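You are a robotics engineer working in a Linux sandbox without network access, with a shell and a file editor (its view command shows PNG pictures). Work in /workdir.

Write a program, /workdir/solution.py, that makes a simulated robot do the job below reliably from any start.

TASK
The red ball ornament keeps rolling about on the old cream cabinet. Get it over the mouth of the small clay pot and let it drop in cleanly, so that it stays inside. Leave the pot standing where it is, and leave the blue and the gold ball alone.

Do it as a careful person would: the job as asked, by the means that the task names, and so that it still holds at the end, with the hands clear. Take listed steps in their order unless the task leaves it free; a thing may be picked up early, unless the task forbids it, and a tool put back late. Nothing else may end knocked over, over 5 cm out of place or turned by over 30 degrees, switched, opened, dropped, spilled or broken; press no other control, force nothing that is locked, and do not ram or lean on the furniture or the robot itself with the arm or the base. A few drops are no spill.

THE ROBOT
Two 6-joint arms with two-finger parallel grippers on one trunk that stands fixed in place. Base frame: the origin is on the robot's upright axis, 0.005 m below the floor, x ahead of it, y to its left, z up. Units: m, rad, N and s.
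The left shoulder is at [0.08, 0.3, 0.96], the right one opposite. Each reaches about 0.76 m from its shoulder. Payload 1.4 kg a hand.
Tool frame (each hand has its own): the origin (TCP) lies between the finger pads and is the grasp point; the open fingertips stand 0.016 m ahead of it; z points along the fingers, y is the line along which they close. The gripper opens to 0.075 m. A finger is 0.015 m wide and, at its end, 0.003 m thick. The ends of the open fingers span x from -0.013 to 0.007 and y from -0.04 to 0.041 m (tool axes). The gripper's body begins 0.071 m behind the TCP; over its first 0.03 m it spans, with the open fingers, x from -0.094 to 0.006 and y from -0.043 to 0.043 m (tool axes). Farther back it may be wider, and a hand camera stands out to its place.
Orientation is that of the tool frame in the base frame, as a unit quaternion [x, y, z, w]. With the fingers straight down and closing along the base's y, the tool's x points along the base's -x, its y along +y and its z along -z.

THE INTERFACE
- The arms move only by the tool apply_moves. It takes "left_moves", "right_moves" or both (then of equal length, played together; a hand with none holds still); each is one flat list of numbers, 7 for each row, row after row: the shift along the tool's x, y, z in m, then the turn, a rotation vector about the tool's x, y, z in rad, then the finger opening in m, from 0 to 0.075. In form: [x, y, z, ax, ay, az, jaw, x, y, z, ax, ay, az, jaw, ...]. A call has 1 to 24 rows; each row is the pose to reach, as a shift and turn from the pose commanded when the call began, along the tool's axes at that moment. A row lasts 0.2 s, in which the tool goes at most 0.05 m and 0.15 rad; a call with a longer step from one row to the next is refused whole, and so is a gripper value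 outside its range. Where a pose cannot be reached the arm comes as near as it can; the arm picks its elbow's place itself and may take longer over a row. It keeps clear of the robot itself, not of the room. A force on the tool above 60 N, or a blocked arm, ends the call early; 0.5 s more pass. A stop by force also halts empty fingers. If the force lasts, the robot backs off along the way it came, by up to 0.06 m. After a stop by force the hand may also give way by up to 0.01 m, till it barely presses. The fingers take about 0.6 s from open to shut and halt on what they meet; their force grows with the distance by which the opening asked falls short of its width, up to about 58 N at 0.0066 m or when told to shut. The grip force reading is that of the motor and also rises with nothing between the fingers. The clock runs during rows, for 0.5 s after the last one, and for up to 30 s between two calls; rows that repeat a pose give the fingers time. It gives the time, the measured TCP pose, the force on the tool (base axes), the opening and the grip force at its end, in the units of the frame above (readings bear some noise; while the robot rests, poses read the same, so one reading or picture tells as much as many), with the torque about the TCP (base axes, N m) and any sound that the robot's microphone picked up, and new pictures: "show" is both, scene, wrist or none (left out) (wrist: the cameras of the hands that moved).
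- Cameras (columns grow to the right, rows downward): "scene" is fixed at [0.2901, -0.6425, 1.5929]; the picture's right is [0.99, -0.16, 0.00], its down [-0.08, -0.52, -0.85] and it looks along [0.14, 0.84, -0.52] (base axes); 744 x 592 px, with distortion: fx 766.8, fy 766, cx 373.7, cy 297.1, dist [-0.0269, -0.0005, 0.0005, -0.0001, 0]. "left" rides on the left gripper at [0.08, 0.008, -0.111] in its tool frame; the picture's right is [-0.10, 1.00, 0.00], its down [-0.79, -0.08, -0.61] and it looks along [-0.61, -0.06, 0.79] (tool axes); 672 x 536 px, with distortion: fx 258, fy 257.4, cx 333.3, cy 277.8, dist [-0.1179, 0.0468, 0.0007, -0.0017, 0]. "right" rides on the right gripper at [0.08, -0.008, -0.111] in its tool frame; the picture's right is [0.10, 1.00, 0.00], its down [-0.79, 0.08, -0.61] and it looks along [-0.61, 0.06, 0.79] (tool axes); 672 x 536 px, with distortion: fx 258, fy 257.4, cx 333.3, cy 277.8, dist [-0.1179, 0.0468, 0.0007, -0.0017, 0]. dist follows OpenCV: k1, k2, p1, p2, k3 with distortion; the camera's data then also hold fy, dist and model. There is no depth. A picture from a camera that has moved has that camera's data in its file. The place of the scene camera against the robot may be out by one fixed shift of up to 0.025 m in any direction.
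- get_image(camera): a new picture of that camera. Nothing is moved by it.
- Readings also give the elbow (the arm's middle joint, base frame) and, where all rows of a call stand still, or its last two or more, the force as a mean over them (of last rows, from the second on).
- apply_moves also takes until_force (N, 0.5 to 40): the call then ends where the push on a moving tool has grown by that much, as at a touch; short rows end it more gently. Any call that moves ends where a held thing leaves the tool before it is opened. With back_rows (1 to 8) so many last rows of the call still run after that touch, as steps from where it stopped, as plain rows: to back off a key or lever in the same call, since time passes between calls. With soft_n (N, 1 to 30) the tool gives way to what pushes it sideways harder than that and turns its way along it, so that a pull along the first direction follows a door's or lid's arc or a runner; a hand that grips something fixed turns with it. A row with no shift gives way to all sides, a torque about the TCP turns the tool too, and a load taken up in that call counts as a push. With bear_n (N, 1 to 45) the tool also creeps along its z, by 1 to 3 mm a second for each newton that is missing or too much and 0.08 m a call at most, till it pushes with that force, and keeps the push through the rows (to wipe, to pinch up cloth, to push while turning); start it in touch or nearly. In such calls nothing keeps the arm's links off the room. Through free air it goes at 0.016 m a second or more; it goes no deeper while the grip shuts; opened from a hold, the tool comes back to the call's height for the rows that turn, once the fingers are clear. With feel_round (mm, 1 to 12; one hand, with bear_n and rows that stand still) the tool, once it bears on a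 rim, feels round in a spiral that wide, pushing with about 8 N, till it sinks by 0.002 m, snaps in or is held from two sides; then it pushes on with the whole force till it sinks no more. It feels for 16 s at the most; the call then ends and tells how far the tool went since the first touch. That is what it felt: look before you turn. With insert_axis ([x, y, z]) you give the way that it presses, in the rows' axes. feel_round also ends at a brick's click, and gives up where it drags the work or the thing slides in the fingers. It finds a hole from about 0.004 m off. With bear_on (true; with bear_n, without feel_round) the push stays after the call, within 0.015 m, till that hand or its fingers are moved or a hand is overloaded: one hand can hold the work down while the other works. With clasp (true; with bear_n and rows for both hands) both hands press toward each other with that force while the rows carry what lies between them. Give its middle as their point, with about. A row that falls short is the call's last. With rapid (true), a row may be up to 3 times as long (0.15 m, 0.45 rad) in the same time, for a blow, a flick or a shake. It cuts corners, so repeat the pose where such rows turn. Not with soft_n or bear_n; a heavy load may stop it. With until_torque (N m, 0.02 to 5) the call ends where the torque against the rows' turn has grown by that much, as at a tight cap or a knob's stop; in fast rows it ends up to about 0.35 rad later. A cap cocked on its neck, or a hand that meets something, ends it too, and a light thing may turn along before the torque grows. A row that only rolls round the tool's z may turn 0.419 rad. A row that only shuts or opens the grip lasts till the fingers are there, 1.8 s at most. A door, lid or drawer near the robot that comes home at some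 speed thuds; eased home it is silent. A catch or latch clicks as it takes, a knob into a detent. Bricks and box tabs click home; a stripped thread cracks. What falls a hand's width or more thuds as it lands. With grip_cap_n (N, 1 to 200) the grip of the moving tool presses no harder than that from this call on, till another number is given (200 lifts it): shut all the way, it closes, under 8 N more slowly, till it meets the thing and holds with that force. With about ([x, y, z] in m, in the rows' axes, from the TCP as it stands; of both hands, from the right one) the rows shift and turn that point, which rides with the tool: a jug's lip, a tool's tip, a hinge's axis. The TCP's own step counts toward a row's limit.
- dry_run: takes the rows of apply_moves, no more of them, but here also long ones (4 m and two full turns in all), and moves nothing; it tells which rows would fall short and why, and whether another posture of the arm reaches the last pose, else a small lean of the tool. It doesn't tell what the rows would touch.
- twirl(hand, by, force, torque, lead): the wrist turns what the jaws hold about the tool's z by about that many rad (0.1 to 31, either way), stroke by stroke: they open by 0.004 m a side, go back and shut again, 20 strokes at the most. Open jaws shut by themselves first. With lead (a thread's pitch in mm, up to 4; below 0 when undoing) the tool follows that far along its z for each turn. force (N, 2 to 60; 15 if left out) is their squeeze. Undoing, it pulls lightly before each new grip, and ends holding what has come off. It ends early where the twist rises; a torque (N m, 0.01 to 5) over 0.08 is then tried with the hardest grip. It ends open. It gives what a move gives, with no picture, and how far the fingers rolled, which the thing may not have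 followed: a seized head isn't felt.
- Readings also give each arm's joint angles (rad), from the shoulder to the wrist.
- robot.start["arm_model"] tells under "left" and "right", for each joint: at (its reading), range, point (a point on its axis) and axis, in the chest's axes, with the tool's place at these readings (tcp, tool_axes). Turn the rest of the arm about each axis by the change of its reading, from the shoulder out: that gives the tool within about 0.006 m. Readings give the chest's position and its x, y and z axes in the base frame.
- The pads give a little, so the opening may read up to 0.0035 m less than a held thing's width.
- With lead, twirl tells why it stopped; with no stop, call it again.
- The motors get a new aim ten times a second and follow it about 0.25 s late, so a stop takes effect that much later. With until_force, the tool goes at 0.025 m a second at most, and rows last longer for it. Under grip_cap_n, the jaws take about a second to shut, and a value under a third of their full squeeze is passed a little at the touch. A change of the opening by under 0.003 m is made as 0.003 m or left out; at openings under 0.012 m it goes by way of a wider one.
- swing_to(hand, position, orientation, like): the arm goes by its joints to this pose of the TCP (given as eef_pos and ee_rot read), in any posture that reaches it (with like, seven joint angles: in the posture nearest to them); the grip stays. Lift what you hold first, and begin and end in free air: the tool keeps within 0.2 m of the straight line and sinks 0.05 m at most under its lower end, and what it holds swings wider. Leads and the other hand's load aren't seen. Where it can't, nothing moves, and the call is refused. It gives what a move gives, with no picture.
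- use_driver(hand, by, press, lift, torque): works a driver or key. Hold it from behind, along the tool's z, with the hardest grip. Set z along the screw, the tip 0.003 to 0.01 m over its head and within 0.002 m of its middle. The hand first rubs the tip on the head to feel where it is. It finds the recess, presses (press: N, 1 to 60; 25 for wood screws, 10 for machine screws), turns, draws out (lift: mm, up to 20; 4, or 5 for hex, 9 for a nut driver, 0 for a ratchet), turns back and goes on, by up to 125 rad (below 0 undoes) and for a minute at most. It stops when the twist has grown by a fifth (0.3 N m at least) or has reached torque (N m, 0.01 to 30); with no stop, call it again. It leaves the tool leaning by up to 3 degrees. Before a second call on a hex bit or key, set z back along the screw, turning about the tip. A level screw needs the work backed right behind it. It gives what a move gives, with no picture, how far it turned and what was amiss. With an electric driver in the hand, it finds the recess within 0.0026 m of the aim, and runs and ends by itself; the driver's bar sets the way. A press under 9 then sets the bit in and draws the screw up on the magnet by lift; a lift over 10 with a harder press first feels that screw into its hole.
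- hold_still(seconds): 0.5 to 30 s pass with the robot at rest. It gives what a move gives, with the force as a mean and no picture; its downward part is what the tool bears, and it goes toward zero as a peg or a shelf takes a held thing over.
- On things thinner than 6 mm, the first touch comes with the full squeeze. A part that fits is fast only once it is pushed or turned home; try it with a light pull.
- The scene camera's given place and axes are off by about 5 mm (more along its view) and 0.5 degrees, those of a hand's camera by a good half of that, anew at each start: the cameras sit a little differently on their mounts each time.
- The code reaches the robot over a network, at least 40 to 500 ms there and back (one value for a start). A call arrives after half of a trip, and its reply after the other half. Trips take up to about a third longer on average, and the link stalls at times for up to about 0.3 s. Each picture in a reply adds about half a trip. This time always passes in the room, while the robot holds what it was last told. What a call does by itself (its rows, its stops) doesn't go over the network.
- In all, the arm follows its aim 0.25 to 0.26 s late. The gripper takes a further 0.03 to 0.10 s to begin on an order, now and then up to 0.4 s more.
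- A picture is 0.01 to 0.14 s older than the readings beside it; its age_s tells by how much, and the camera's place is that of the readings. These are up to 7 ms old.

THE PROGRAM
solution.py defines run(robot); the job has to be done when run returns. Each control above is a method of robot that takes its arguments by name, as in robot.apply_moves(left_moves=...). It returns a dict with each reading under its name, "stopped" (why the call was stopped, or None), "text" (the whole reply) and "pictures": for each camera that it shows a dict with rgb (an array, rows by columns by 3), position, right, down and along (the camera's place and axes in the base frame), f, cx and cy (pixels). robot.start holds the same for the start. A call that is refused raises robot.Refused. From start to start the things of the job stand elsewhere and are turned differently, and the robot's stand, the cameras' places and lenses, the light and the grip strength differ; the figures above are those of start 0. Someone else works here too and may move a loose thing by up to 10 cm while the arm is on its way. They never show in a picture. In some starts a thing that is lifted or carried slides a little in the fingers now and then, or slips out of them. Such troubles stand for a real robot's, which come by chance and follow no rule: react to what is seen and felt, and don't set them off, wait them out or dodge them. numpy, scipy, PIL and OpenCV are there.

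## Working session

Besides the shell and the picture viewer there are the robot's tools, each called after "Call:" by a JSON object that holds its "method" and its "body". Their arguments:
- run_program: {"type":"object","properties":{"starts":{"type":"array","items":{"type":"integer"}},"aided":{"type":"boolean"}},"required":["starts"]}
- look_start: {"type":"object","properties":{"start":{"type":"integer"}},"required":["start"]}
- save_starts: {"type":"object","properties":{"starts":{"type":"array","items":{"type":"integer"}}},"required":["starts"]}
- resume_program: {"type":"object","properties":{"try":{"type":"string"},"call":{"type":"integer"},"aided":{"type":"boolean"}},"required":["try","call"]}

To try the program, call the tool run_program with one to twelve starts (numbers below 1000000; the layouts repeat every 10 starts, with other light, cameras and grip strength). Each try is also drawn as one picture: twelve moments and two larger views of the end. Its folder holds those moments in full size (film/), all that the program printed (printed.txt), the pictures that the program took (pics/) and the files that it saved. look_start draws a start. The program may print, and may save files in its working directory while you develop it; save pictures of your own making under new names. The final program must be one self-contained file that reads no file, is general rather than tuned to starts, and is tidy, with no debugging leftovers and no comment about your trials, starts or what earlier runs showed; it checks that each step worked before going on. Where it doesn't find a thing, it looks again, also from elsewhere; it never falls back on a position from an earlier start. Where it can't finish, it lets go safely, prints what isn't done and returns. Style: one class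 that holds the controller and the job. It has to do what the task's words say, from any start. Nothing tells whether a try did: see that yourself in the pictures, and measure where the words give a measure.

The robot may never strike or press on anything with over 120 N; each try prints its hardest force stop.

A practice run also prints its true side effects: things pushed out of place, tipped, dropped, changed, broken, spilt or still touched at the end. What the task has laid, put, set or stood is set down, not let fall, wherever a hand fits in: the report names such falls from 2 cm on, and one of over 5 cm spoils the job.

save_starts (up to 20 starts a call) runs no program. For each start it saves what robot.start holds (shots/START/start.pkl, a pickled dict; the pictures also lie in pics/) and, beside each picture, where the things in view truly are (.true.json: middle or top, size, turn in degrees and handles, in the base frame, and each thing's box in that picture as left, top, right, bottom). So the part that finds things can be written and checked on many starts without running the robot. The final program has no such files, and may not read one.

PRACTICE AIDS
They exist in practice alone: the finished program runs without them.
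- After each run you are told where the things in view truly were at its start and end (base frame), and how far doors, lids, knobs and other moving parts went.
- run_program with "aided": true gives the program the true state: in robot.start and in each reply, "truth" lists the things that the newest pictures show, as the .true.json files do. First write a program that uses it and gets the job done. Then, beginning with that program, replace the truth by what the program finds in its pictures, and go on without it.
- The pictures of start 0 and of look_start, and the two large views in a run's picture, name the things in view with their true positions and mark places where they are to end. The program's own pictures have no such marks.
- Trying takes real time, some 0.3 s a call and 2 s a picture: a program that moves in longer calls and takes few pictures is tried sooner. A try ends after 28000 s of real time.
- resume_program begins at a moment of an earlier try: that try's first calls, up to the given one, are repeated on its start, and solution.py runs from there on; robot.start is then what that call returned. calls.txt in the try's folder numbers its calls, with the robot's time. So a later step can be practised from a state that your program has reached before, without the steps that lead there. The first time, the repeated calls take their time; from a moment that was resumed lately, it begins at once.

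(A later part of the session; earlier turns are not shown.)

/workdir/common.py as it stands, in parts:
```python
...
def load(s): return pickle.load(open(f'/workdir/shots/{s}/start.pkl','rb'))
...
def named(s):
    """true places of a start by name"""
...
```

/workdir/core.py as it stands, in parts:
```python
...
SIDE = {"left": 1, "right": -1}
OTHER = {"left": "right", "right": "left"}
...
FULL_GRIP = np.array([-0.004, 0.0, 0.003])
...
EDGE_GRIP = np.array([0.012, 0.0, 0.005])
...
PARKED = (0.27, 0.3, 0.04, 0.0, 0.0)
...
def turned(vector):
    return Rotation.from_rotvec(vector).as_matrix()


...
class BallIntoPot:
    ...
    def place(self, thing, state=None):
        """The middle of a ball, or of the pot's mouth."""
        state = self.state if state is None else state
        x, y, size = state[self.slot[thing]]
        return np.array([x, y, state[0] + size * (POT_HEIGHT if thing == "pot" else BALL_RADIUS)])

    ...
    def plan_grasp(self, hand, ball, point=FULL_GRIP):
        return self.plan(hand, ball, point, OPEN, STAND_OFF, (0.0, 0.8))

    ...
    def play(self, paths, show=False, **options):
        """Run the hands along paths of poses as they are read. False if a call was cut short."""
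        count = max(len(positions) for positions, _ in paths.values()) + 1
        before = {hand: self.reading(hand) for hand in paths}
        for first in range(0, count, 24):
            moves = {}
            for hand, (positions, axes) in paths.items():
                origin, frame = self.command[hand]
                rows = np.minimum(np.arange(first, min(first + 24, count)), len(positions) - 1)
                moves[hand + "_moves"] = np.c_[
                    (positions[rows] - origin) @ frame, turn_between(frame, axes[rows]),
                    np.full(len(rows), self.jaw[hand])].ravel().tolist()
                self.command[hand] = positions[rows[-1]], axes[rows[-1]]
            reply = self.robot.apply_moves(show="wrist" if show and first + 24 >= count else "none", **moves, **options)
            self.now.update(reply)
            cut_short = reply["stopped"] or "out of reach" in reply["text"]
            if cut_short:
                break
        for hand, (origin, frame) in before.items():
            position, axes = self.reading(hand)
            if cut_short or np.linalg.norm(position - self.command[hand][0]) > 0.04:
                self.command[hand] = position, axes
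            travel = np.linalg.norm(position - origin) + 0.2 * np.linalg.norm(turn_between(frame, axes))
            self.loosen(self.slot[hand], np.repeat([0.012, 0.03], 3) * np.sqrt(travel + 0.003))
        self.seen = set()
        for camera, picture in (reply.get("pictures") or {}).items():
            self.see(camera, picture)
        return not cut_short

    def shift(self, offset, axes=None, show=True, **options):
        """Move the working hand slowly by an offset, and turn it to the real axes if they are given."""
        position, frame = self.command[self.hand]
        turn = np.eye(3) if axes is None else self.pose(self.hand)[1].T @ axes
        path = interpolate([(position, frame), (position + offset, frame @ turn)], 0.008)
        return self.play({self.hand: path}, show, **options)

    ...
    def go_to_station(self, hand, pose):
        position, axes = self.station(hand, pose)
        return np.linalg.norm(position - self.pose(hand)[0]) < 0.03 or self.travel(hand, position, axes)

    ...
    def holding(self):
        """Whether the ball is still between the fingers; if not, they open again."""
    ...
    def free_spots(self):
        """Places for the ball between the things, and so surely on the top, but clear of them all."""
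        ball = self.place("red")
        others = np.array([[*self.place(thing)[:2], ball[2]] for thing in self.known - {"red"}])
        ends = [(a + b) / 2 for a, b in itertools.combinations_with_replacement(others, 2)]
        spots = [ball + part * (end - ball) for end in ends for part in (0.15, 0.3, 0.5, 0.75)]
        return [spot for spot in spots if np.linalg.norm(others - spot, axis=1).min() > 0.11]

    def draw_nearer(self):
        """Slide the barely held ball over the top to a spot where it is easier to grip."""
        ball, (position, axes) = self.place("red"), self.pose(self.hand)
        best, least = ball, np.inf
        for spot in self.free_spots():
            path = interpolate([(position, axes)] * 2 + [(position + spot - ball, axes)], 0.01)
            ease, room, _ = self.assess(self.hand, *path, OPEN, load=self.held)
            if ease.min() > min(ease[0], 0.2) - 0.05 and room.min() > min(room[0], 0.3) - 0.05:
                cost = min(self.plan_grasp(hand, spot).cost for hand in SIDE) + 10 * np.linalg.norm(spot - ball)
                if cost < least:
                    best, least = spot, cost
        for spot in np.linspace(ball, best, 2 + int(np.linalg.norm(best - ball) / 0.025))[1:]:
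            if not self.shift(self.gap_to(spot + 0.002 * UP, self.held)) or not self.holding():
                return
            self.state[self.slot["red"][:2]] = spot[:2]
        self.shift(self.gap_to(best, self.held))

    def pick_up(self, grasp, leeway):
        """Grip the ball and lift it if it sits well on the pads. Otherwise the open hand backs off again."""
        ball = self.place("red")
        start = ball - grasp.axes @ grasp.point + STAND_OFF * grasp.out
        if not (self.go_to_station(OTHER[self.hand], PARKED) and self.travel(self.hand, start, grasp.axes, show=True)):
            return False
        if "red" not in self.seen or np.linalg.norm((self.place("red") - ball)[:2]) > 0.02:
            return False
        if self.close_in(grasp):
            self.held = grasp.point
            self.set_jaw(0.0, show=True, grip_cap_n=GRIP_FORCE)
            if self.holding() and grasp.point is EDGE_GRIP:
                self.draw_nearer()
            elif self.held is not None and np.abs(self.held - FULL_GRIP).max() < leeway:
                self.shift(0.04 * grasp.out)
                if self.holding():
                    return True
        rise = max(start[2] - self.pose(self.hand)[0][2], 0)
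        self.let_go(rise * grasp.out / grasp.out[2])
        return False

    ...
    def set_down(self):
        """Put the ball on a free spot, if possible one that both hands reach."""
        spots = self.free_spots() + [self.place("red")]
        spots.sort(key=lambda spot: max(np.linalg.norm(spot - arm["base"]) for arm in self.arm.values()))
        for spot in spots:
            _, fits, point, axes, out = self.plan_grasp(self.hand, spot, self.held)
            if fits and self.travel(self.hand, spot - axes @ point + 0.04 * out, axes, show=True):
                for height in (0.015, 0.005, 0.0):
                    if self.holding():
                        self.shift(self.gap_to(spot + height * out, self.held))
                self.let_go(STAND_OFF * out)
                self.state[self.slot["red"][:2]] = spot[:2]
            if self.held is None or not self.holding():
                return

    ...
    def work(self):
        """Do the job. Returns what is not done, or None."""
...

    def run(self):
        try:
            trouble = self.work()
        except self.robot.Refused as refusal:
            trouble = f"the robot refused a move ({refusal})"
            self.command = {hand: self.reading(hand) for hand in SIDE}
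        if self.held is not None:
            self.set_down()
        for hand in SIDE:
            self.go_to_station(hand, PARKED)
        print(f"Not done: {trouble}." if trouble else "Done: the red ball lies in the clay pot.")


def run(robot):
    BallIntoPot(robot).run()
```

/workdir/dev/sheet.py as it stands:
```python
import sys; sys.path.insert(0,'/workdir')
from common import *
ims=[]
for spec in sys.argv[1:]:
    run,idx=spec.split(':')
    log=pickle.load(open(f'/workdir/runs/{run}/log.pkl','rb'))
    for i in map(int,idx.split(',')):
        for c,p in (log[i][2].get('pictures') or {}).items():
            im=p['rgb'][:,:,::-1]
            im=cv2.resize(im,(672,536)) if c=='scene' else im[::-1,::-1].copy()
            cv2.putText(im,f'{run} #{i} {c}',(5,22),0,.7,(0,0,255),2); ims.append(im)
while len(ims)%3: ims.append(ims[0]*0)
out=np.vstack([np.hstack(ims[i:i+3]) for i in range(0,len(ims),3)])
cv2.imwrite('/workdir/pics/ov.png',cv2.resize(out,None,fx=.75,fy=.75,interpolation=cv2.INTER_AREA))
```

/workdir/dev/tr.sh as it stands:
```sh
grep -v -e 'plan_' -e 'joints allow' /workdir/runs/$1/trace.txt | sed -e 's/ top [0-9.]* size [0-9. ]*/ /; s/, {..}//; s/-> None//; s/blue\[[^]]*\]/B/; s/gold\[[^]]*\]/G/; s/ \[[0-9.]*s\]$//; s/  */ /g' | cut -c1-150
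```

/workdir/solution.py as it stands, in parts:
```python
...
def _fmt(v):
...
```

Call:
{"method": "run_program", "body": {"starts": [300,301,302,303,304,305,306,307,308,309,312,316], "aided": true}}

```text
start 300: the program ran to its end; ended at 53 s after 23 calls; force stops 0; side effects: none; picture: runs/013_start300/film.png
truly, at the start (base frame, m): ball ornament middle [0.455, 0.252, 0.935], turned 93.0 degrees; clay pot middle [0.577, 0.04, 0.952], turned -117.0 degrees; ball ornament middle [0.549, 0.376, 0.935], turned 179.0 degrees; old cabinet left drawer middle [0.567, 0.232, 0.761], slid to 0.0 (shut 0.0, open 0.38); old cabinet right drawer middle [0.56, -0.147, 0.761], slid to 0.0 (shut 0.0, open 0.38); ball ornament middle [0.718, -0.195, 0.935], turned 179.0 degrees
truly, at the end (base frame, m): ball ornament middle [0.577, 0.04, 0.938], turned 68.0 degrees; clay pot middle [0.577, 0.04, 0.952], turned -117.0 degrees; ball ornament middle [0.549, 0.376, 0.935], turned 179.0 degrees; old cabinet left drawer middle [0.567, 0.232, 0.761], slid to 0.0 (shut 0.0, open 0.38); old cabinet right drawer middle [0.56, -0.147, 0.761], slid to 0.0 (shut 0.0, open 0.38)
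truly, parts that move: old cabinet left drawer slides from 0 (shut) to 380 (open) mm: 0 at the start, 0 to 0 on the way, 0 at the end; old cabinet right drawer slides from 0 (shut) to 380 (open) mm: 0 at the start, 0 to 0 on the way, 0 at the end
Done: the red ball lies in the clay pot.

start 301: the program ran to its end; ended at 55 s after 25 calls; force stops 0; side effects: none; picture: runs/013_start301/film.png
truly, at the start (base frame, m): ball ornament middle [0.653, -0.117, 0.931], turned 30.0 degrees; clay pot middle [0.568, -0.289, 0.947], turned 134.0 degrees; old cabinet right drawer middle [0.561, -0.171, 0.756], slid to 0.0 (shut 0.0, open 0.38); old cabinet left drawer middle [0.578, 0.208, 0.756], slid to 0.0 (shut 0.0, open 0.38); ball ornament middle [0.549, 0.007, 0.931], turned 177.0 degrees; ball ornament middle [0.719, -0.224, 0.931], turned 177.0 degrees
truly, at the end (base frame, m): ball ornament middle [0.566, -0.289, 0.932], turned 53.0 degrees; clay pot middle [0.568, -0.289, 0.947], turned 134.0 degrees; old cabinet right drawer middle [0.561, -0.171, 0.756], slid to 0.0 (shut 0.0, open 0.38); old cabinet left drawer middle [0.578, 0.208, 0.756], slid to 0.0 (shut 0.0, open 0.38); ball ornament middle [0.549, 0.007, 0.931], turned 177.0 degrees; ball ornament middle [0.719, -0.224, 0.931], turned 177.0 degrees
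truly, parts that move: old cabinet right drawer slides from 0 (shut) to 380 (open) mm: 0 at the start, 0 to 0 on the way, 0 at the end; old cabinet left drawer slides from 0 (shut) to 380 (open) mm: 0 at the start, 0 to 0 on the way, 0 at the end
Done: the red ball lies in the clay pot.

start 302: the program ran to its end; ended at 56 s after 26 calls; force stops 0; side effects: none; picture: runs/013_start302/film.png
truly, at the start (base frame, m): ball ornament middle [0.611, 0.13, 0.926], turned -45.0 degrees; clay pot middle [0.495, 0.127, 0.943], turned 10.0 degrees; ball ornament middle [0.535, 0.378, 0.926], turned 179.0 degrees; old cabinet left drawer middle [0.553, 0.21, 0.752], slid to 0.0 (shut 0.0, open 0.38); old cabinet right drawer middle [0.546, -0.169, 0.752], slid to 0.0 (shut 0.0, open 0.38); ball ornament middle [0.705, -0.217, 0.926], turned 179.0 degrees
truly, at the end (base frame, m): ball ornament middle [0.494, 0.128, 0.93], turned -51.0 degrees; clay pot middle [0.495, 0.127, 0.943], turned 10.0 degrees; ball ornament middle [0.535, 0.378, 0.926], turned 179.0 degrees; old cabinet right drawer middle [0.546, -0.169, 0.752], slid to 0.0 (shut 0.0, open 0.38); old cabinet left drawer middle [0.553, 0.21, 0.752], slid to 0.0 (shut 0.0, open 0.38); ball ornament middle [0.705, -0.217, 0.926], turned 179.0 degrees
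truly, parts that move: old cabinet left drawer slides from 0 (shut) to 380 (open) mm: 0 at the start, 0 to 0 on the way, 0 at the end; old cabinet right drawer slides from 0 (shut) to 380 (open) mm: 0 at the start, 0 to 0 on the way, 0 at the end
Done: the red ball lies in the clay pot.

start 303: the program ran to its end; ended at 49 s after 20 calls; force stops 0; side effects: none; picture: runs/013_start303/film.png
truly, at the start (base frame, m): ball ornament middle [0.649, -0.072, 0.936], turned 34.0 degrees; clay pot middle [0.623, -0.303, 0.951], turned -91.0 degrees; old cabinet left drawer middle [0.552, 0.234, 0.763], slid to 0.0 (shut 0.0, open 0.38); old cabinet right drawer middle [0.572, -0.145, 0.763], slid to 0.0 (shut 0.0, open 0.38); ball ornament middle [0.543, 0.027, 0.936], turned -177.0 degrees; ball ornament middle [0.734, -0.182, 0.936], turned -177.0 degrees
truly, at the end (base frame, m): ball ornament middle [0.621, -0.303, 0.938], turned 58.0 degrees; clay pot middle [0.623, -0.303, 0.951], turned -92.0 degrees; old cabinet left drawer middle [0.552, 0.234, 0.763], slid to 0.0 (shut 0.0, open 0.38); ball ornament middle [0.543, 0.027, 0.936], turned -177.0 degrees; old cabinet right drawer middle [0.572, -0.145, 0.763], slid to 0.0 (shut 0.0, open 0.38)
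truly, parts that move: old cabinet left drawer slides from 0 (shut) to 380 (open) mm: 0 at the start, 0 to 0 on the way, 0 at the end; old cabinet right drawer slides from 0 (shut) to 380 (open) mm: 0 at the start, 0 to 0 on the way, 0 at the end
Done: the red ball lies in the clay pot.

start 304: the program ran to its end; ended at 48 s after 24 calls; force stops 0; side effects: none; picture: runs/013_start304/film.png
truly, at the start (base frame, m): ball ornament middle [0.521, -0.157, 0.923], turned -24.0 degrees; clay pot middle [0.632, -0.221, 0.939], turned -80.0 degrees; old cabinet left drawer middle [0.627, 0.187, 0.749], slid to 0.0 (shut 0.0, open 0.38); old cabinet right drawer middle [0.608, -0.192, 0.749], slid to 0.0 (shut 0.0, open 0.38); ball ornament middle [0.596, -0.033, 0.923], turned 177.0 degrees
truly, at the end (base frame, m): ball ornament middle [0.627, -0.223, 0.928], turned -39.0 degrees; clay pot middle [0.632, -0.221, 0.939], turned -80.0 degrees; old cabinet right drawer middle [0.608, -0.192, 0.749], slid to 0.0 (shut 0.0, open 0.38); old cabinet left drawer middle [0.627, 0.187, 0.749], slid to 0.0 (shut 0.0, open 0.38); ball ornament middle [0.596, -0.033, 0.923], turned 177.0 degrees
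truly, parts that move: old cabinet left drawer slides from 0 (shut) to 380 (open) mm: 0 at the start, 0 to 0 on the way, 0 at the end; old cabinet right drawer slides from 0 (shut) to 380 (open) mm: 0 at the start, 0 to 0 on the way, 0 at the end
Done: the red ball lies in the clay pot.

start 305: the program ran to its end; ended at 58 s after 26 calls; force stops 0; side effects: none; picture: runs/013_start305/film.png
truly, at the start (base frame, m): ball ornament middle [0.503, 0.183, 0.932], turned -175.0 degrees; clay pot middle [0.684, -0.004, 0.948], turned 138.0 degrees; ball ornament middle [0.517, 0.272, 0.932], turned -173.0 degrees; old cabinet left drawer middle [0.601, 0.307, 0.759], slid to 0.0 (shut 0.0, open 0.38); old cabinet right drawer middle [0.644, -0.07, 0.759], slid to 0.0 (shut 0.0, open 0.38)
truly, at the end (base frame, m): ball ornament middle [0.683, -0.002, 0.936], turned 145.0 degrees; clay pot middle [0.684, -0.004, 0.948], turned 138.0 degrees; ball ornament middle [0.517, 0.272, 0.932], turned -173.0 degrees; old cabinet left drawer middle [0.601, 0.307, 0.759], slid to 0.0 (shut 0.0, open 0.38)
truly, parts that move: old cabinet left drawer slides from 0 (shut) to 380 (open) mm: 0 at the start, 0 to 0 on the way, 0 at the end; old cabinet right drawer slides from 0 (shut) to 380 (open) mm: 0 at the start, 0 to 0 on the way, 0 at the end
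Done: the red ball lies in the clay pot.

start 306: the program ran to its end; ended at 94 s after 45 calls; force stops 0; side effects: none; picture: runs/013_start306/film.png
truly, at the start (base frame, m): ball ornament middle [0.643, 0.045, 0.94], turned -69.0 degrees; clay pot middle [0.543, -0.152, 0.957], turned -58.0 degrees; old cabinet left drawer middle [0.6, 0.279, 0.766], slid to 0.0 (shut 0.0, open 0.38); ball ornament middle [0.596, 0.145, 0.94], turned -173.0 degrees; old cabinet right drawer middle [0.646, -0.098, 0.766], slid to 0.0 (shut 0.0, open 0.38)
truly, at the end (base frame, m): ball ornament middle [0.54, -0.153, 0.94], turned 179.0 degrees; clay pot middle [0.543, -0.152, 0.957], turned -58.0 degrees; ball ornament middle [0.596, 0.145, 0.94], turned -173.0 degrees; old cabinet left drawer middle [0.6, 0.279, 0.766], slid to 0.0 (shut 0.0, open 0.38)
truly, parts that move: old cabinet left drawer slides from 0 (shut) to 380 (open) mm: 0 at the start, 0 to 0 on the way, 0 at the end; old cabinet right drawer slides from 0 (shut) to 380 (open) mm: 0 at the start, 0 to 0 on the way, 0 at the end
Done: the red ball lies in the clay pot.

start 307: the program ran to its end; ended at 55 s after 23 calls; force stops 0; side effects: none; picture: runs/013_start307/film.png
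truly, at the start (base frame, m): ball ornament middle [0.516, 0.046, 0.921], turned 136.0 degrees; clay pot middle [0.498, -0.096, 0.936], turned -26.0 degrees; old cabinet right drawer middle [0.538, -0.149, 0.747], slid to 0.0 (shut 0.0, open 0.38); old cabinet left drawer middle [0.58, 0.228, 0.747], slid to 0.0 (shut 0.0, open 0.38); ball ornament middle [0.618, 0.199, 0.921], turned 174.0 degrees; ball ornament middle [0.691, -0.212, 0.921], turned 174.0 degrees
truly, at the end (base frame, m): ball ornament middle [0.496, -0.094, 0.923], turned 126.0 degrees; clay pot middle [0.498, -0.096, 0.936], turned -26.0 degrees; old cabinet right drawer middle [0.538, -0.149, 0.747], slid to 0.0 (shut 0.0, open 0.38); ball ornament middle [0.618, 0.199, 0.921], turned 174.0 degrees; old cabinet left drawer middle [0.58, 0.228, 0.747], slid to 0.0 (shut 0.0, open 0.38); ball ornament middle [0.691, -0.212, 0.921], turned 174.0 degrees
truly, parts that move: old cabinet right drawer slides from 0 (shut) to 380 (open) mm: 0 at the start, 0 to 0 on the way, 0 at the end; old cabinet left drawer slides from 0 (shut) to 380 (open) mm: 0 at the start, 0 to 0 on the way, 0 at the end
Done: the red ball lies in the clay pot.

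start 308: the program ran to its end; ended at 49 s after 25 calls; force stops 0; side effects: none; picture: runs/013_start308/film.png
truly, at the start (base frame, m): ball ornament middle [0.585, -0.051, 0.927], turned -60.0 degrees; clay pot middle [0.512, -0.257, 0.943], turned -130.0 degrees; old cabinet left drawer middle [0.65, 0.21, 0.753], slid to 0.0 (shut 0.0, open 0.38); ball ornament middle [0.62, 0.099, 0.927], turned 175.0 degrees; old cabinet right drawer middle [0.617, -0.168, 0.753], slid to 0.0 (shut 0.0, open 0.38)
truly, at the end (base frame, m): ball ornament middle [0.511, -0.261, 0.93], turned -84.0 degrees; clay pot middle [0.512, -0.257, 0.943], turned -130.0 degrees; ball ornament middle [0.62, 0.099, 0.927], turned 175.0 degrees; old cabinet right drawer middle [0.617, -0.168, 0.753], slid to 0.0 (shut 0.0, open 0.38); old cabinet left drawer middle [0.65, 0.21, 0.753], slid to 0.0 (shut 0.0, open 0.38)
truly, parts that move: old cabinet left drawer slides from 0 (shut) to 380 (open) mm: 0 at the start, 0 to 0 on the way, 0 at the end; old cabinet right drawer slides from 0 (shut) to 380 (open) mm: 0 at the start, 0 to 0 on the way, 0 at the end
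Done: the red ball lies in the clay pot.

start 309: the program ran to its end; ended at 44 s after 22 calls; force stops 0; side effects: none; picture: runs/013_start309/film.png
truly, at the start (base frame, m): ball ornament middle [0.423, -0.06, 0.932], turned 73.0 degrees; clay pot middle [0.437, -0.207, 0.947], turned -90.0 degrees; ball ornament middle [0.552, 0.158, 0.932], turned 177.0 degrees; old cabinet left drawer middle [0.578, 0.242, 0.759], slid to 0.0 (shut 0.0, open 0.38); old cabinet right drawer middle [0.555, -0.137, 0.759], slid to 0.0 (shut 0.0, open 0.38); ball ornament middle [0.712, -0.192, 0.932], turned 177.0 degrees
truly, at the end (base frame, m): ball ornament middle [0.438, -0.204, 0.94], turned 135.0 degrees; clay pot middle [0.437, -0.207, 0.947], turned -90.0 degrees; ball ornament middle [0.552, 0.158, 0.932], turned 177.0 degrees; old cabinet left drawer middle [0.578, 0.242, 0.759], slid to 0.0 (shut 0.0, open 0.38); old cabinet right drawer middle [0.555, -0.137, 0.759], slid to 0.0 (shut 0.0, open 0.38)
truly, parts that move: old cabinet left drawer slides from 0 (shut) to 380 (open) mm: 0 at the start, 0 to 0 on the way, 0 at the end; old cabinet right drawer slides from 0 (shut) to 380 (open) mm: 0 at the start, 0 to 0 on the way, 0 at the end
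Done: the red ball lies in the clay pot.

start 312: the program ran to its end; ended at 58 s after 26 calls; force stops 0; side effects: none; picture: runs/013_start312/film.png
truly, at the start (base frame, m): ball ornament middle [0.611, 0.13, 0.926], turned -45.0 degrees; clay pot middle [0.495, 0.127, 0.943], turned 10.0 degrees; ball ornament middle [0.535, 0.378, 0.926], turned 179.0 degrees; old cabinet left drawer middle [0.553, 0.21, 0.752], slid to 0.0 (shut 0.0, open 0.38); old cabinet right drawer middle [0.546, -0.169, 0.752], slid to 0.0 (shut 0.0, open 0.38); ball ornament middle [0.705, -0.217, 0.926], turned 179.0 degrees
truly, at the end (base frame, m): ball ornament middle [0.494, 0.123, 0.929], turned 167.0 degrees; clay pot middle [0.495, 0.127, 0.943], turned 10.0 degrees; ball ornament middle [0.535, 0.378, 0.926], turned 179.0 degrees; old cabinet left drawer middle [0.553, 0.21, 0.752], slid to 0.0 (shut 0.0, open 0.38); old cabinet right drawer middle [0.546, -0.169, 0.752], slid to 0.0 (shut 0.0, open 0.38); ball ornament middle [0.705, -0.217, 0.926], turned 179.0 degrees
truly, parts that move: old cabinet left drawer slides from 0 (shut) to 380 (open) mm: 0 at the start, 0 to 0 on the way, 0 at the end; old cabinet right drawer slides from 0 (shut) to 380 (open) mm: 0 at the start, 0 to 0 on the way, 0 at the end
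Done: the red ball lies in the clay pot.

start 316: the program ran to its end; ended at 53 s after 21 calls; force stops 0; side effects: none; picture: runs/013_start316/film.png
truly, at the start (base frame, m): ball ornament middle [0.643, 0.045, 0.94], turned -69.0 degrees; clay pot middle [0.543, -0.152, 0.957], turned -58.0 degrees; old cabinet left drawer middle [0.6, 0.279, 0.766], slid to 0.0 (shut 0.0, open 0.38); ball ornament middle [0.596, 0.145, 0.94], turned -173.0 degrees; old cabinet right drawer middle [0.646, -0.098, 0.766], slid to 0.0 (shut 0.0, open 0.38); ball ornament middle [0.809, -0.123, 0.94], turned -173.0 degrees
truly, at the end (base frame, m): ball ornament middle [0.54, -0.153, 0.945], turned -98.0 degrees; clay pot middle [0.543, -0.152, 0.957], turned -58.0 degrees; ball ornament middle [0.596, 0.145, 0.94], turned -173.0 degrees; old cabinet left drawer middle [0.6, 0.279, 0.766], slid to 0.0 (shut 0.0, open 0.38)
truly, parts that move: old cabinet left drawer slides from 0 (shut) to 380 (open) mm: 0 at the start, 0 to 0 on the way, 0 at the end; old cabinet right drawer slides from 0 (shut) to 380 (open) mm: 0 at the start, 0 to 0 on the way, 0 at the end
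Done: the red ball lies in the clay pot.
```

```bash
cd /workdir && python dev/events.py runs/013_* | cut -c1-330
```

```text
013_start300 #19 rel[3, 0, 22] | held [-3, 0, 4] [-2, 0, 2] 
013_start301 #21 rel[0, 1, 27] | held [-8, 0, 0] [-11, 0, -1] 
013_start302 #5 red[-8, 86, 2] #6 red[1, 5, -1] #22 rel[3, -3, 25] | held [0, 0, 4] [1, 0, 3] 
013_start303 #16 rel[4, -1, 23] | held [-1, 0, 3] [0, 0, 1] 
013_start304 #20 rel[2, 0, 17] | held [-4, 0, 1] [-5, 0, 2] 
013_start305 #5 red[12, -63, 0] #6 red[7, -33, 1] #21 rel[3, -1, 26] | held [-4, 0, 1] [-4, 0, 2] 
013_start306 #5 red[51, -40, -6] #19 red[2, -3, 0] #20 rel[152, 151, -73] #35 red[4, -2, 1] #41 rel[2, -1, 16] | held [-1, 0, 12] [-2, 0, 8] 
013_start307 #19 rel[0, 0, 22] | held [-3, 0, 3] [-2, 0, 2] 
013_start308 #5 red[-41, -40, 0] #21 rel[1, -1, 25] | held [-3, 0, 3] [-2, 0, 3] 
013_start309 #18 rel[3, 1, 24] | held [-2, 0, 2] [-2, 0, 3] 
013_start312 #5 red[19, -106, -6] #6 red[-3, 1, -1] #22 rel[0, -2, 21] | held [-5, 2, 3] [-4, 2, 3] ball_at_rest#6
013_start316 #17 rel[3, -4, 25] | held [0, 0, 1] [2, 0, 0] 
```

```bash
cd /workdir && sh dev/tr.sh 013_start306 | sed -n '11,45p' | sed 's/pot\[[^]]*\]/P/' | cut -c1-112; echo; sh dev/tr.sh 013_start312 | sed -n '6,18p' | cut -c1-125; python dev/sheet.py 013_start312:5,6 013_start306:18,19,34,35
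```

```text
 12.9 #8 ball_at_rest(left) -> True
 12.9 #8 choose_grasp() -> (4.873, True, [-0.001, 0.0, 0.008], <head -22 tilt 60 side 19>, [-0.5743, 0.045, 0.81
 19.3 #9 see(left) P G red[0.698, 0.001] gerr [ 53.6 -6.8 -79.5]
 19.3 #9 travel(left, [0.6423, 0.0087, 1.0159], <head -22 tilt 60 side 19>) -> True
 21.3 #10 see(left) P G red[0.697, 0.002] gerr [ 39.9 2.7 -50.6]
 22.7 #11 see(left) P G red[0.699, 0.002] gerr [ 37.9 1.2 -48.1]
 24.1 #12 see(left) P G red[0.699, 0.002] gerr [ 37.4 -3.1 -47.7]
 25.7 #13 see(left) P G red[0.698, 0.002] gerr [ 27.3 -1.9 -56.3]
 27.5 #14 see(left) P red[0.699, 0.001] gerr [ 25.2 -2. -40.8]
 29.3 #15 see(left) red[0.698, 0.001] gerr [ 16.3 -1.7 -16.1]
 30.9 #16 see(left) P red[0.699, 0.001] gerr [ 7. -0.6 -13.9]
 32.2 #17 see(left) P red[0.699, 0.001] gerr [ 5.5 0. -8.2]
 33.5 #18 see(left) P red[0.699, 0.002] gerr [ 4.6 0.3 -6.9]
 33.5 #18 close_in((4.873, True, [-0.001, 0.0, 0.008], <head -22 tilt 60 side 19>, [-0.5743, 0.045, 0.8174])) ->
 36.4 #19 see(left) P red[0.699, 0.002] held [-1.6 0.3 12.5] derr [-153.9 -148.8 88.4] gap 0.0511
 43.1 #22 pick_up((4.873, True, [-0.001, 0.0, 0.008], <head -22 tilt 60 side 19>, [-0.5743, 0.045, 0.8174]), 0.0
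 43.1 #23 see(left, True) P G red[0.702, -0.001] gerr [ 49.4 -9.7 -59.2]
 43.1 #25 see(left, True) P G red[0.702, -0.001] gerr [ 49.4 -9.8 -59.1]
 43.1 #25 ball_at_rest(left) -> True
 43.1 #25 choose_grasp() -> (4.967, True, [-0.001, 0.0, 0.008], <head -18 tilt 58 side -19>, [-0.4571, 0.3248, 0
 50.7 #26 see(left) G red[0.704, -0.003] gerr [ 41.7 -25.5 -69.8]
 50.7 #26 travel(left, [0.6566, 0.0285, 1.0153], <head -18 tilt 58 side -19>) -> True
 52.3 #27 see(left) G red[0.704, -0.004] gerr [ 32.2 -23.7 -65.1]
 53.8 #28 see(left) G red[0.704, -0.004] gerr [ 28.3 -23.1 -58.4]
 55.5 #29 see(left) G red[0.705, -0.004] gerr [ 19.7 -19.4 -35.7]
 56.9 #30 see(left) G red[0.704, -0.004] gerr [ 19.5 -16.7 -38.2]
 58.6 #31 see(left) G red[0.705, -0.004] gerr [ 11.9 -9.6 -25.6]
 60.2 #32 see(left) G red[0.704, -0.004] gerr [ 6.2 -5.4 -12.8]
 61.5 #33 see(left) G red[0.703, -0.004] gerr [ 5. -3.5 -9.2]
 62.8 #34 see(left) G red[0.704, -0.004] gerr [ 3.1 -2.4 -8.6]
 62.8 #34 close_in((4.967, True, [-0.001, 0.0, 0.008], <head -18 tilt 58 side -19>, [-0.4571, 0.3248, 0.828])) -
 65.8 #35 see(left) G red[0.704, -0.004] held [-3.3 0.3 9.8] derr [-159.6 -143.5 88.2] gap 0.05
 67.9 #36 see(left) G red[0.705, -0.004] held [-3. 0.5 9.5] derr [-138.9 -153.6 69.1] gap 0.05
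 67.9 #36 pick_up((4.967, True, [-0.001, 0.0, 0.008], <head -18 tilt 58 side -19>, [-0.4571, 0.3248, 0.828]), 0.
 72.9 #37 see(left) P G red[0.705, -0.004] held [-2.2 0.4 8.7] derr [ 0.5 -6.4 -17.2] gap 0.0496

 12.6 #5 see(left) pot[0.498, 0.13] G gerr [ 36.2 -39.2 -74.7]
 12.6 #5 travel(left, [0.5804, 0.1713, 0.9904], <head -43 tilt 39 side -15>) -> True
 12.6 #5 pick_up((2.889, True, [-0.001, 0.0, 0.008], <head -43 tilt 39 side -15>, [-0.353, 0.4033, 0.8442]), 0.009) -> False
 12.6 #6 see(left, True) pot[0.499, 0.13] G gerr [ 36.5 -39.6 -74.8]
 12.6 #6 ball_at_rest(left) -> False
 17.0 #7 travel(left, [0.36, 0.2, 1.1429], <head -20 tilt 38 side -0>) -> True
 17.0 #8 see(left, True) pot[0.498, 0.13] B G red[0.631, 0.031] gerr [ 260.2 -162.6 -228.6]
 17.0 #10 see(left, True) pot[0.498, 0.13] B G red[0.631, 0.031] gerr [ 260.2 -162.9 -228.9]
 17.0 #10 ball_at_rest(left) -> True
 17.0 #10 search() -> True
 17.0 #10 choose_grasp() -> (0.159, True, [-0.004, 0.0, 0.003], <head -0 tilt 50 side -1>, [-0.4406, 0.0098, 0.8976])
 24.0 #11 see(left) G red[0.629, 0.026] gerr [ 36. -0.6 -73.1]
 24.0 #11 travel(left, [0.5883, 0.0317, 0.9899], <head -0 tilt 50 side -1>) -> True
```

View /workdir/pics/ov.png

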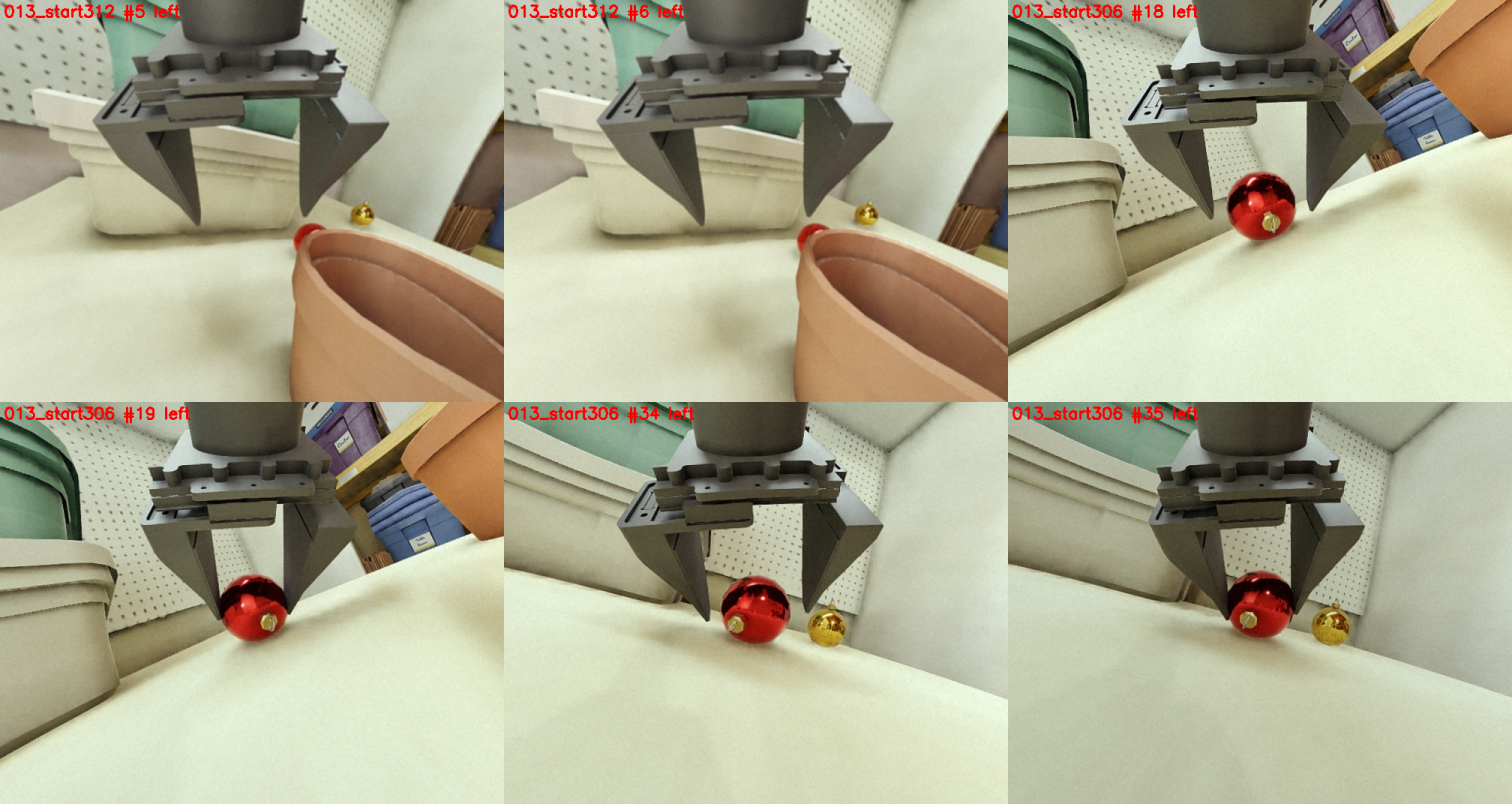

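```bash
cd /workdir && python - <<'E'
s=open('core.py').read()
s=s.replace('''            if self.holding() and grasp.point is EDGE_GRIP:
                self.draw_nearer()
            elif self.held is not None and np.abs(self.held - FULL_GRIP).max() < leeway:
                self.shift(0.04 * grasp.out)
                if self.holding():
                    return True
''','''            if self.holding() and np.abs(self.held - FULL_GRIP).max() > leeway:
                self.draw_nearer()
            elif self.held is not None:
                self.shift(0.04 * grasp.out)
                if self.holding():
                    return True
''')
s=s.replace('''        """Slide the barely held ball over the top to a spot where it is easier to grip."""
        ball, (position, axes) = self.place("red"), self.pose(self.hand)
        best, least = ball, np.inf
        for spot in self.free_spots():
''','''        """Slide the barely held ball over the top, if there is a spot where it is easier to grip."""
        ball, (position, axes) = self.place("red"), self.pose(self.hand)
        best, least = ball, np.inf
        for spot in [ball] + self.free_spots():
''')
open('core.py','w').write(s)
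E
cat core.py dev/wrap.py > solution.py
cat > dev/t_mock.py <<'E'
"""logic-level mock: ideal arms, sightings from a toy world, random mishaps"""
import sys,io,contextlib,traceback,collections; sys.path[:0]=['/workdir','/workdir/dev']
from common import *; import core as S
from multiprocessing import Pool
class Mock:
    class Refused(Exception): pass
    def __init__(m,seed):
        m.rng=r=np.random.default_rng(seed); m.start=load(seed%10); n=named(seed%10); m.top=n['top']; m.k=n['potsize'][0]/.099
        m.P={t:np.array([*n[t][:2],m.top+.027*m.k]) for t in S.THINGS}; m.now={k:v for k,v in m.start.items() if k not in('pictures','arm_model')}
        m.by=None; m.calls=0; m.rows=0; m.ev=[]; m.inpot=False
        m.kind=['slip','pot','stop','blind','refuse','gone','far'][seed//10%7]; m.at=r.integers(4,20); m.slip=r.integers(3,40)
    def free(m,t,p,lo,hi):
        for _ in range(999):
            a=m.rng.uniform(0,6.283); q=p[:2]+m.rng.uniform(lo,hi)*np.array([np.cos(a),np.sin(a)]); rad=lambda t:.05 if t=='pot' else .027
            if .38<q[0]<.72 and -.38<q[1]<.45 and all(np.linalg.norm(q-m.P[o][:2])>rad(t)+rad(o)+.015 for o in S.THINGS if o!=t): return np.array([*q,m.top+.027*m.k])
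    def pose(m,h): return np.array(m.now[h+'_eef_pos']),Rot.from_quat(m.now[h+'_ee_rot']).as_matrix()
    def land(m,roll):
        m.by=None; b=m.P['red']; m.inpot=np.linalg.norm((b-m.P['pot'])[:2])<.016
        if not m.inpot and not roll and b[2]-m.top>.045: m.ev.append('LETFALL')
        m.P['red']=m.free('red',b,0,.15) if roll and not m.inpot else np.array([*b[:2],m.top+.027*m.k])
    def apply_moves(m,show='none',grip_cap_n=None,**moves):
        m.calls+=1; stop=None
        if m.calls>600: raise RuntimeError('loop')
        if m.calls==m.at:
            if m.kind=='pot' and not m.inpot: m.P['pot']=m.free('pot',m.P['pot'],.04,.1); m.ev.append(f'pot@{m.at}')
            if m.kind=='refuse': m.ev.append(f'refuse@{m.at}'); raise m.Refused('x')
        if m.calls==3 and m.kind=='far': m.P['red']=m.free('red',np.array([.55,-.35*np.sign(m.P['pot'][1])]),0,.08)
        for key,v in moves.items():
            h=key[:-6]; R=np.reshape(v,(-1,7)); p,a=m.pose(h); assert len(R)<=24 and np.isfinite(R).all()
            st=np.diff(np.vstack([np.zeros(7),R]),axis=0); assert np.linalg.norm(st[:,:3],axis=1).max()<.05
            for i,row in enumerate(R):
                q,b=p+a@row[:3],a@S.turned(row[3:6]); m.now[h+'_eef_pos']=q; m.now[h+'_ee_rot']=Rot.from_matrix(b).as_quat(); gap=row[6]
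                if m.by==h:
                    m.P['red']=q+b@m.off; m.rows+=1
                    if gap>.054*m.k: m.land(False)
                    elif m.kind in('slip','gone') and m.rows==m.slip:
                        m.land(True); stop='left'; m.ev.append(f'slip@{m.slip}'); gap=m.rng.choice([0,.02,.05])
                        if m.kind=='gone' and not m.inpot: m.P['red'][:]=9
                    else: gap=.05
                elif gap==0 and np.linalg.norm(m.P['red']-q)<.02: m.by=h; m.off=(m.P['red']-q)@b; gap=.05
                m.now[h+'_finger_gap']=gap
                if m.kind=='stop' and m.calls==m.at and i>=len(R)//2: stop='force'; m.ev.append(f'stop@{m.at}')
                if stop: break
        return dict(m.now,stopped=stop,text='',pictures={k[:-6]:None for k in moves} if show=='wrist' else {})
    def hold_still(m,seconds): return dict(m.now,stopped=None,text='')
    def get_image(m,camera): return {'pictures':{camera:None}}
class J(S.BallIntoPot):
    def see(j,camera,picture,everywhere=False):
        m=j.robot; j.state[0]=m.top
        for t in S.THINGS:
            if m.kind=='blind' and m.rng.random()<.12: continue
            if t=='red' and j.held is not None:
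                if m.by==camera: j.held=m.off; j.seen.add(t)
            elif not(t=='red' and(m.inpot or m.P[t][0]>2)) and(everywhere or np.linalg.norm((j.place(t)-m.P[t])[:2])<.14):
                j.state[j.slot[t]]=[*m.P[t][:2],m.k]; j.known.add(t); j.seen.add(t)
    def shows_ball_in_pot(j,camera): return j.robot.inpot and camera!='scene'
def one(seed):
    m=Mock(seed); out=io.StringIO()
    try:
        with contextlib.redirect_stdout(out): J(m).run()
    except Exception: out.write(traceback.format_exc()[-400:])
    parked=all(m.pose(h)[0][0]<.31 for h in S.SIDE); txt=out.getvalue().strip()
    ok=parked and m.by is None and 'LETFALL' not in m.ev and(m.inpot and txt.startswith('Done') or m.P['red'][0]>2 and txt.startswith('Not done'))
    if not ok: print(seed,m.kind,m.ev,m.calls,'inpot',m.inpot,'parked',parked,m.by,m.P['red'].round(3),m.P['pot'].round(3),txt,flush=True)
    return m.kind,bool(ok)
if __name__=='__main__': print(collections.Counter(Pool(2).map(one,range(*map(int,sys.argv[1:])),1)))
E
time OMP_NUM_THREADS=1 timeout 570 python dev/t_mock.py 140
```

```text
10 pot ['pot@16', 'LETFALL'] 36 inpot True parked True None [0.577 0.132 0.932] [0.577 0.132 0.932] Done: the red ball lies in the clay pot.
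40 refuse ['refuse@12'] 19 inpot False parked True None [0.516 0.146 0.932] [0.577 0.04  0.932] Not done: the robot refused a move (x).
41 refuse ['refuse@14'] 21 inpot False parked True None [ 0.622 -0.08   0.928] [ 0.568 -0.289  0.928] Not done: the robot refused a move (x).
42 refuse ['refuse@5'] 6 inpot False parked True None [0.611 0.13  0.923] [0.495 0.127 0.923] Not done: the robot refused a move (x).
43 refuse ['refuse@12'] 19 inpot False parked True None [ 0.633 -0.057  0.933] [ 0.623 -0.303  0.933] Not done: the robot refused a move (x).
44 refuse ['refuse@14'] 21 inpot False parked True None [ 0.532 -0.138  0.92 ] [ 0.632 -0.221  0.92 ] Not done: the robot refused a move (x).
45 refuse ['refuse@18'] 19 inpot True parked True None [ 0.684 -0.004  0.929] [ 0.684 -0.004  0.929] Not done: the robot refused a move (x).
47 refuse ['refuse@5'] 6 inpot False parked True None [0.516 0.046 0.917] [ 0.498 -0.096  0.917] Not done: the robot refused a move (x).
46 refuse ['refuse@12'] 19 inpot False parked True None [0.588 0.009 0.938] [ 0.543 -0.152  0.938] Not done: the robot refused a move (x).
48 refuse ['refuse@6'] 7 inpot False parked True None [ 0.585 -0.051  0.924] [ 0.512 -0.257  0.924] Not done: the robot refused a move (x).
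49 refuse ['refuse@4'] 5 inpot False parked True None [ 0.423 -0.06   0.929] [ 0.437 -0.207  0.929] Not done: the robot refused a move (x).
61 far [] 140 inpot False parked True None [0.561 0.121 0.928] [ 0.568 -0.289  0.928] Not done: the red ball got away at every attempt.
63 far [] 140 inpot False parked True None [ 0.603 -0.075  0.933] [ 0.623 -0.303  0.933] Not done: the red ball got away at every attempt.
64 far [] 140 inpot False parked True None [0.582 0.089 0.92 ] [ 0.632 -0.221  0.92 ] Not done: the red ball got away at every attempt.
93 stop ['stop@19'] 19 inpot True parked False None [ 0.623 -0.303  0.933] [ 0.623 -0.303  0.933] Done: the red ball lies in the clay pot.
99 stop ['stop@19'] 19 inpot True parked False None [ 0.437 -0.207  0.929] [ 0.437 -0.207  0.929] Done: the red ball lies in the clay pot.
110 refuse ['refuse@13'] 20 inpot False parked True None [0.516 0.146 0.932] [0.577 0.04  0.932] Not done: the robot refused a move (x).
111 refuse ['refuse@11'] 18 inpot False parked True None [ 0.622 -0.08   0.928] [ 0.568 -0.289  0.928] Not done: the robot refused a move (x).
112 refuse ['refuse@7'] 8 inpot False parked True None [0.611 0.13  0.923] [0.495 0.127 0.923] Not done: the robot refused a move (x).
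113 refuse ['refuse@8'] 9 inpot False parked True None [ 0.649 -0.072  0.933] [ 0.623 -0.303  0.933] Not done: the robot refused a move (x).
114 refuse ['refuse@6'] 7 inpot False parked True None [ 0.521 -0.157  0.92 ] [ 0.632 -0.221  0.92 ] Not done: the robot refused a move (x).
116 refuse ['refuse@7'] 8 inpot False parked True None [0.643 0.045 0.938] [ 0.543 -0.152  0.938] Not done: the robot refused a move (x).
115 refuse ['refuse@14'] 21 inpot False parked True None [0.53  0.155 0.929] [ 0.684 -0.004  0.929] Not done: the robot refused a move (x).
117 refuse ['refuse@6'] 7 inpot False parked True None [0.516 0.046 0.917] [ 0.498 -0.096  0.917] Not done: the robot refused a move (x).
118 refuse ['refuse@10'] 17 inpot False parked True None [ 0.59  -0.028  0.924] [ 0.512 -0.257  0.924] Not done: the robot refused a move (x).
119 refuse ['refuse@10'] 17 inpot False parked True None [ 0.442 -0.027  0.929] [ 0.437 -0.207  0.929] Not done: the robot refused a move (x).
131 far [] 140 inpot False parked True None [0.534 0.121 0.928] [ 0.568 -0.289  0.928] Not done: the red ball got away at every attempt.
133 far [] 140 inpot False parked True None [ 0.587 -0.075  0.933] [ 0.623 -0.303  0.933] Not done: the red ball got away at every attempt.
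134 far [] 140 inpot False parked True None [0.568 0.075 0.92 ] [ 0.632 -0.221  0.92 ] Not done: the red ball got away at every attempt.
Counter({('slip', True): 20, ('blind', True): 20, ('refuse', False): 20, ('gone', True): 20, ('pot', True): 19, ('stop', True): 18, ('far', True): 14, ('far', False): 6, ('stop', False): 2, ('pot', False): 1})
real	3m59.014s
user	7m42.757s
sys	0m4.781s
```

```bash
cd /workdir && cat > dev/t_mock1.py <<'E'
import sys; sys.path[:0]=['/workdir','/workdir/dev']
from t_mock import *
from solution import _fmt
def tr(name):
    f=getattr(J,name)
    def g(j,*a,**k):
        r=f(j,*a,**k); print(j.robot.calls,j.hand,name,*map(_fmt,a),'->',_fmt(r)[:90],j.robot.P['red'].round(3)); return r
    setattr(J,name,g)
for n in 'best_grasp plan_drop travel close_in deliver set_down draw_nearer'.split(): tr(n)
J(Mock(int(sys.argv[1]))).run()
E
python dev/t_mock1.py 63 2>&1 | head -24 | cut -c1-170
```

```text
1 left best_grasp left -> (3.965, True, [-0.001, 0.0, 0.008], <head -27 tilt 56 side -16>, [-0.3879, 0.3662, 0.8458] [ 0.649 -0.072  0.933]
1 left best_grasp right -> (0.050, True, [-0.004, 0.0, 0.003], <head 13 tilt 48 side 0>, [-0.3988, -0.0932, 0.9123]) [ 0.649 -0.072  0.933]
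1 left plan_drop left -> (417.416, False, [-0.004, 0.0, 0.003], <head -56 tilt 92 side 21>, [-0.2968, -0.2045, 0.93 [ 0.649 -0.072  0.933]
1 left plan_drop right -> (0.077, True, [-0.004, 0.0, 0.003], <head -0 tilt 45 side 0>, [-0.0, -0.0, 1.0]) [ 0.649 -0.072  0.933]
2 right travel left [0.27, 0.3, 0.947] <head 0 tilt 0 side 0> -> True [ 0.649 -0.072  0.933]
3 right travel right [0.6103, -0.081, 1.0095] <head 13 tilt 48 side 0> -> True [0.566 0.349 0.933]
3 right best_grasp left -> (0.000, True, [-0.004, 0.0, 0.003], <head 6 tilt 32 side 0>, [-0.273, -0.0267, 0.9617]) [0.566 0.349 0.933]
3 right best_grasp right -> (478.660, False, [0.012, 0.0, 0.005], <head 66 tilt 80 side -49>, [-0.5374, -0.778, 0.3255 [0.566 0.349 0.933]
3 right plan_drop left -> (429.753, False, [-0.004, 0.0, 0.003], <head -30 tilt 92 side -21>, [0.1873, 0.3112, 0.931 [0.566 0.349 0.933]
3 right plan_drop right -> (0.077, True, [-0.004, 0.0, 0.003], <head -0 tilt 45 side 0>, [-0.0, -0.0, 1.0]) [0.566 0.349 0.933]
4 left travel right [0.27, -0.3, 0.947] <head 0 tilt 0 side 0> -> True [0.566 0.349 0.933]
5 left travel left [0.5376, 0.3465, 1.0151] <head 6 tilt 32 side 0> -> True [0.566 0.349 0.933]
11 left close_in (0.000, True, [-0.004, 0.0, 0.003], <head 6 tilt 32 side 0>, [-0.273, -0.0267, 0.9617]) -> True [0.566 0.349 0.933]
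13 left plan_drop left -> (402.185, False, [-0.0033, -0.0, 0.0056], <head -56 tilt 92 side 22>, [-0.3105, -0.2189, 0 [0.555 0.348 0.971]
13 left deliver -> False [0.555 0.348 0.971]
14 left travel left [0.5668, 0.1581, 0.9744] <head -16 tilt 32 side 0> -> True [0.572 0.157 0.971]
19 left set_down -> None [0.583 0.154 0.933]
19 left best_grasp left -> (0.000, True, [-0.004, 0.0, 0.003], <head -16 tilt 32 side 0>, [-0.2646, 0.074, 0.9615]) [0.583 0.154 0.933]
19 left best_grasp right -> (1101.797, False, [-0.001, 0.0, 0.008], <head -14 tilt 92 side 7>, [-0.9694, 0.2427, -0.03 [0.583 0.154 0.933]
19 left plan_drop left -> (417.289, False, [-0.004, 0.0, 0.003], <head -55 tilt 92 side 21>, [-0.2935, -0.2092, 0.93 [0.583 0.154 0.933]
19 left plan_drop right -> (0.077, True, [-0.004, 0.0, 0.003], <head -0 tilt 45 side 0>, [-0.0, -0.0, 1.0]) [0.583 0.154 0.933]
20 left travel left [0.5556, 0.1612, 1.0151] <head -16 tilt 32 side 0> -> True [0.583 0.154 0.933]
26 left close_in (0.000, True, [-0.004, 0.0, 0.003], <head -16 tilt 32 side 0>, [-0.2646, 0.074, 0.9615]) -> True [0.583 0.154 0.933]
28 left plan_drop left -> (402.186, False, [-0.0033, -0.0, 0.0056], <head -56 tilt 92 side 22>, [-0.3105, -0.2189, 0 [0.572 0.157 0.971]
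```

```bash
cd /workdir && python - <<'E'
s=open('core.py').read()
s=s.replace('''        spots.sort(key=lambda spot: max(np.linalg.norm(spot - arm["base"]) for arm in self.arm.values()))
''','''        spots.sort(key=lambda spot: sum(self.plan_grasp(hand, spot).cost for hand in SIDE))
''')
s=s.replace("for part in (0.15, 0.3, 0.5, 0.75)]","for part in (0.15, 0.3, 0.5, 0.75, 1.0)]")
s=s.replace('''            reply = self.robot.apply_moves(show="wrist" if show and first + 24 >= count else "none", **moves, **options)
''','''            cameras = "wrist" if show and first + 24 >= count else "none"
            try:
                reply = self.robot.apply_moves(show=cameras, **moves, **options)
            except self.robot.Refused as refusal:
                reply = {"stopped": "refused", "text": str(refusal)}
''')
old=s[s.index("    def run(self):"):s.index("        print(f\"Not done")]
s=s.replace(old,'''    def run(self):
        trouble = self.work()
        if self.held is not None:
            self.set_down()
        for hand in (self.hand, OTHER[self.hand]) * 2:
            self.go_to_station(hand, PARKED)
''')
open('core.py','w').write(s)
E
cat core.py dev/wrap.py > solution.py
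time OMP_NUM_THREADS=1 timeout 570 python dev/t_mock.py 140
```

```text
10 pot ['pot@16', 'LETFALL'] 36 inpot True parked True None [0.577 0.132 0.932] [0.577 0.132 0.932] Done: the red ball lies in the clay pot.
64 far [] 140 inpot False parked True None [0.582 0.089 0.92 ] [ 0.632 -0.221  0.92 ] Not done: the red ball got away at every attempt.
63 far [] 141 inpot False parked True None [ 0.583 -0.138  0.933] [ 0.623 -0.303  0.933] Not done: the red ball got away at every attempt.
134 far [] 140 inpot False parked True None [0.568 0.075 0.92 ] [ 0.632 -0.221  0.92 ] Not done: the red ball got away at every attempt.
133 far [] 140 inpot False parked True None [ 0.583 -0.138  0.933] [ 0.623 -0.303  0.933] Not done: the red ball got away at every attempt.
Counter({('slip', True): 20, ('stop', True): 20, ('blind', True): 20, ('refuse', True): 20, ('gone', True): 20, ('pot', True): 19, ('far', True): 16, ('far', False): 4, ('pot', False): 1})
real	5m25.561s
user	10m33.874s
sys	0m8.895s
```

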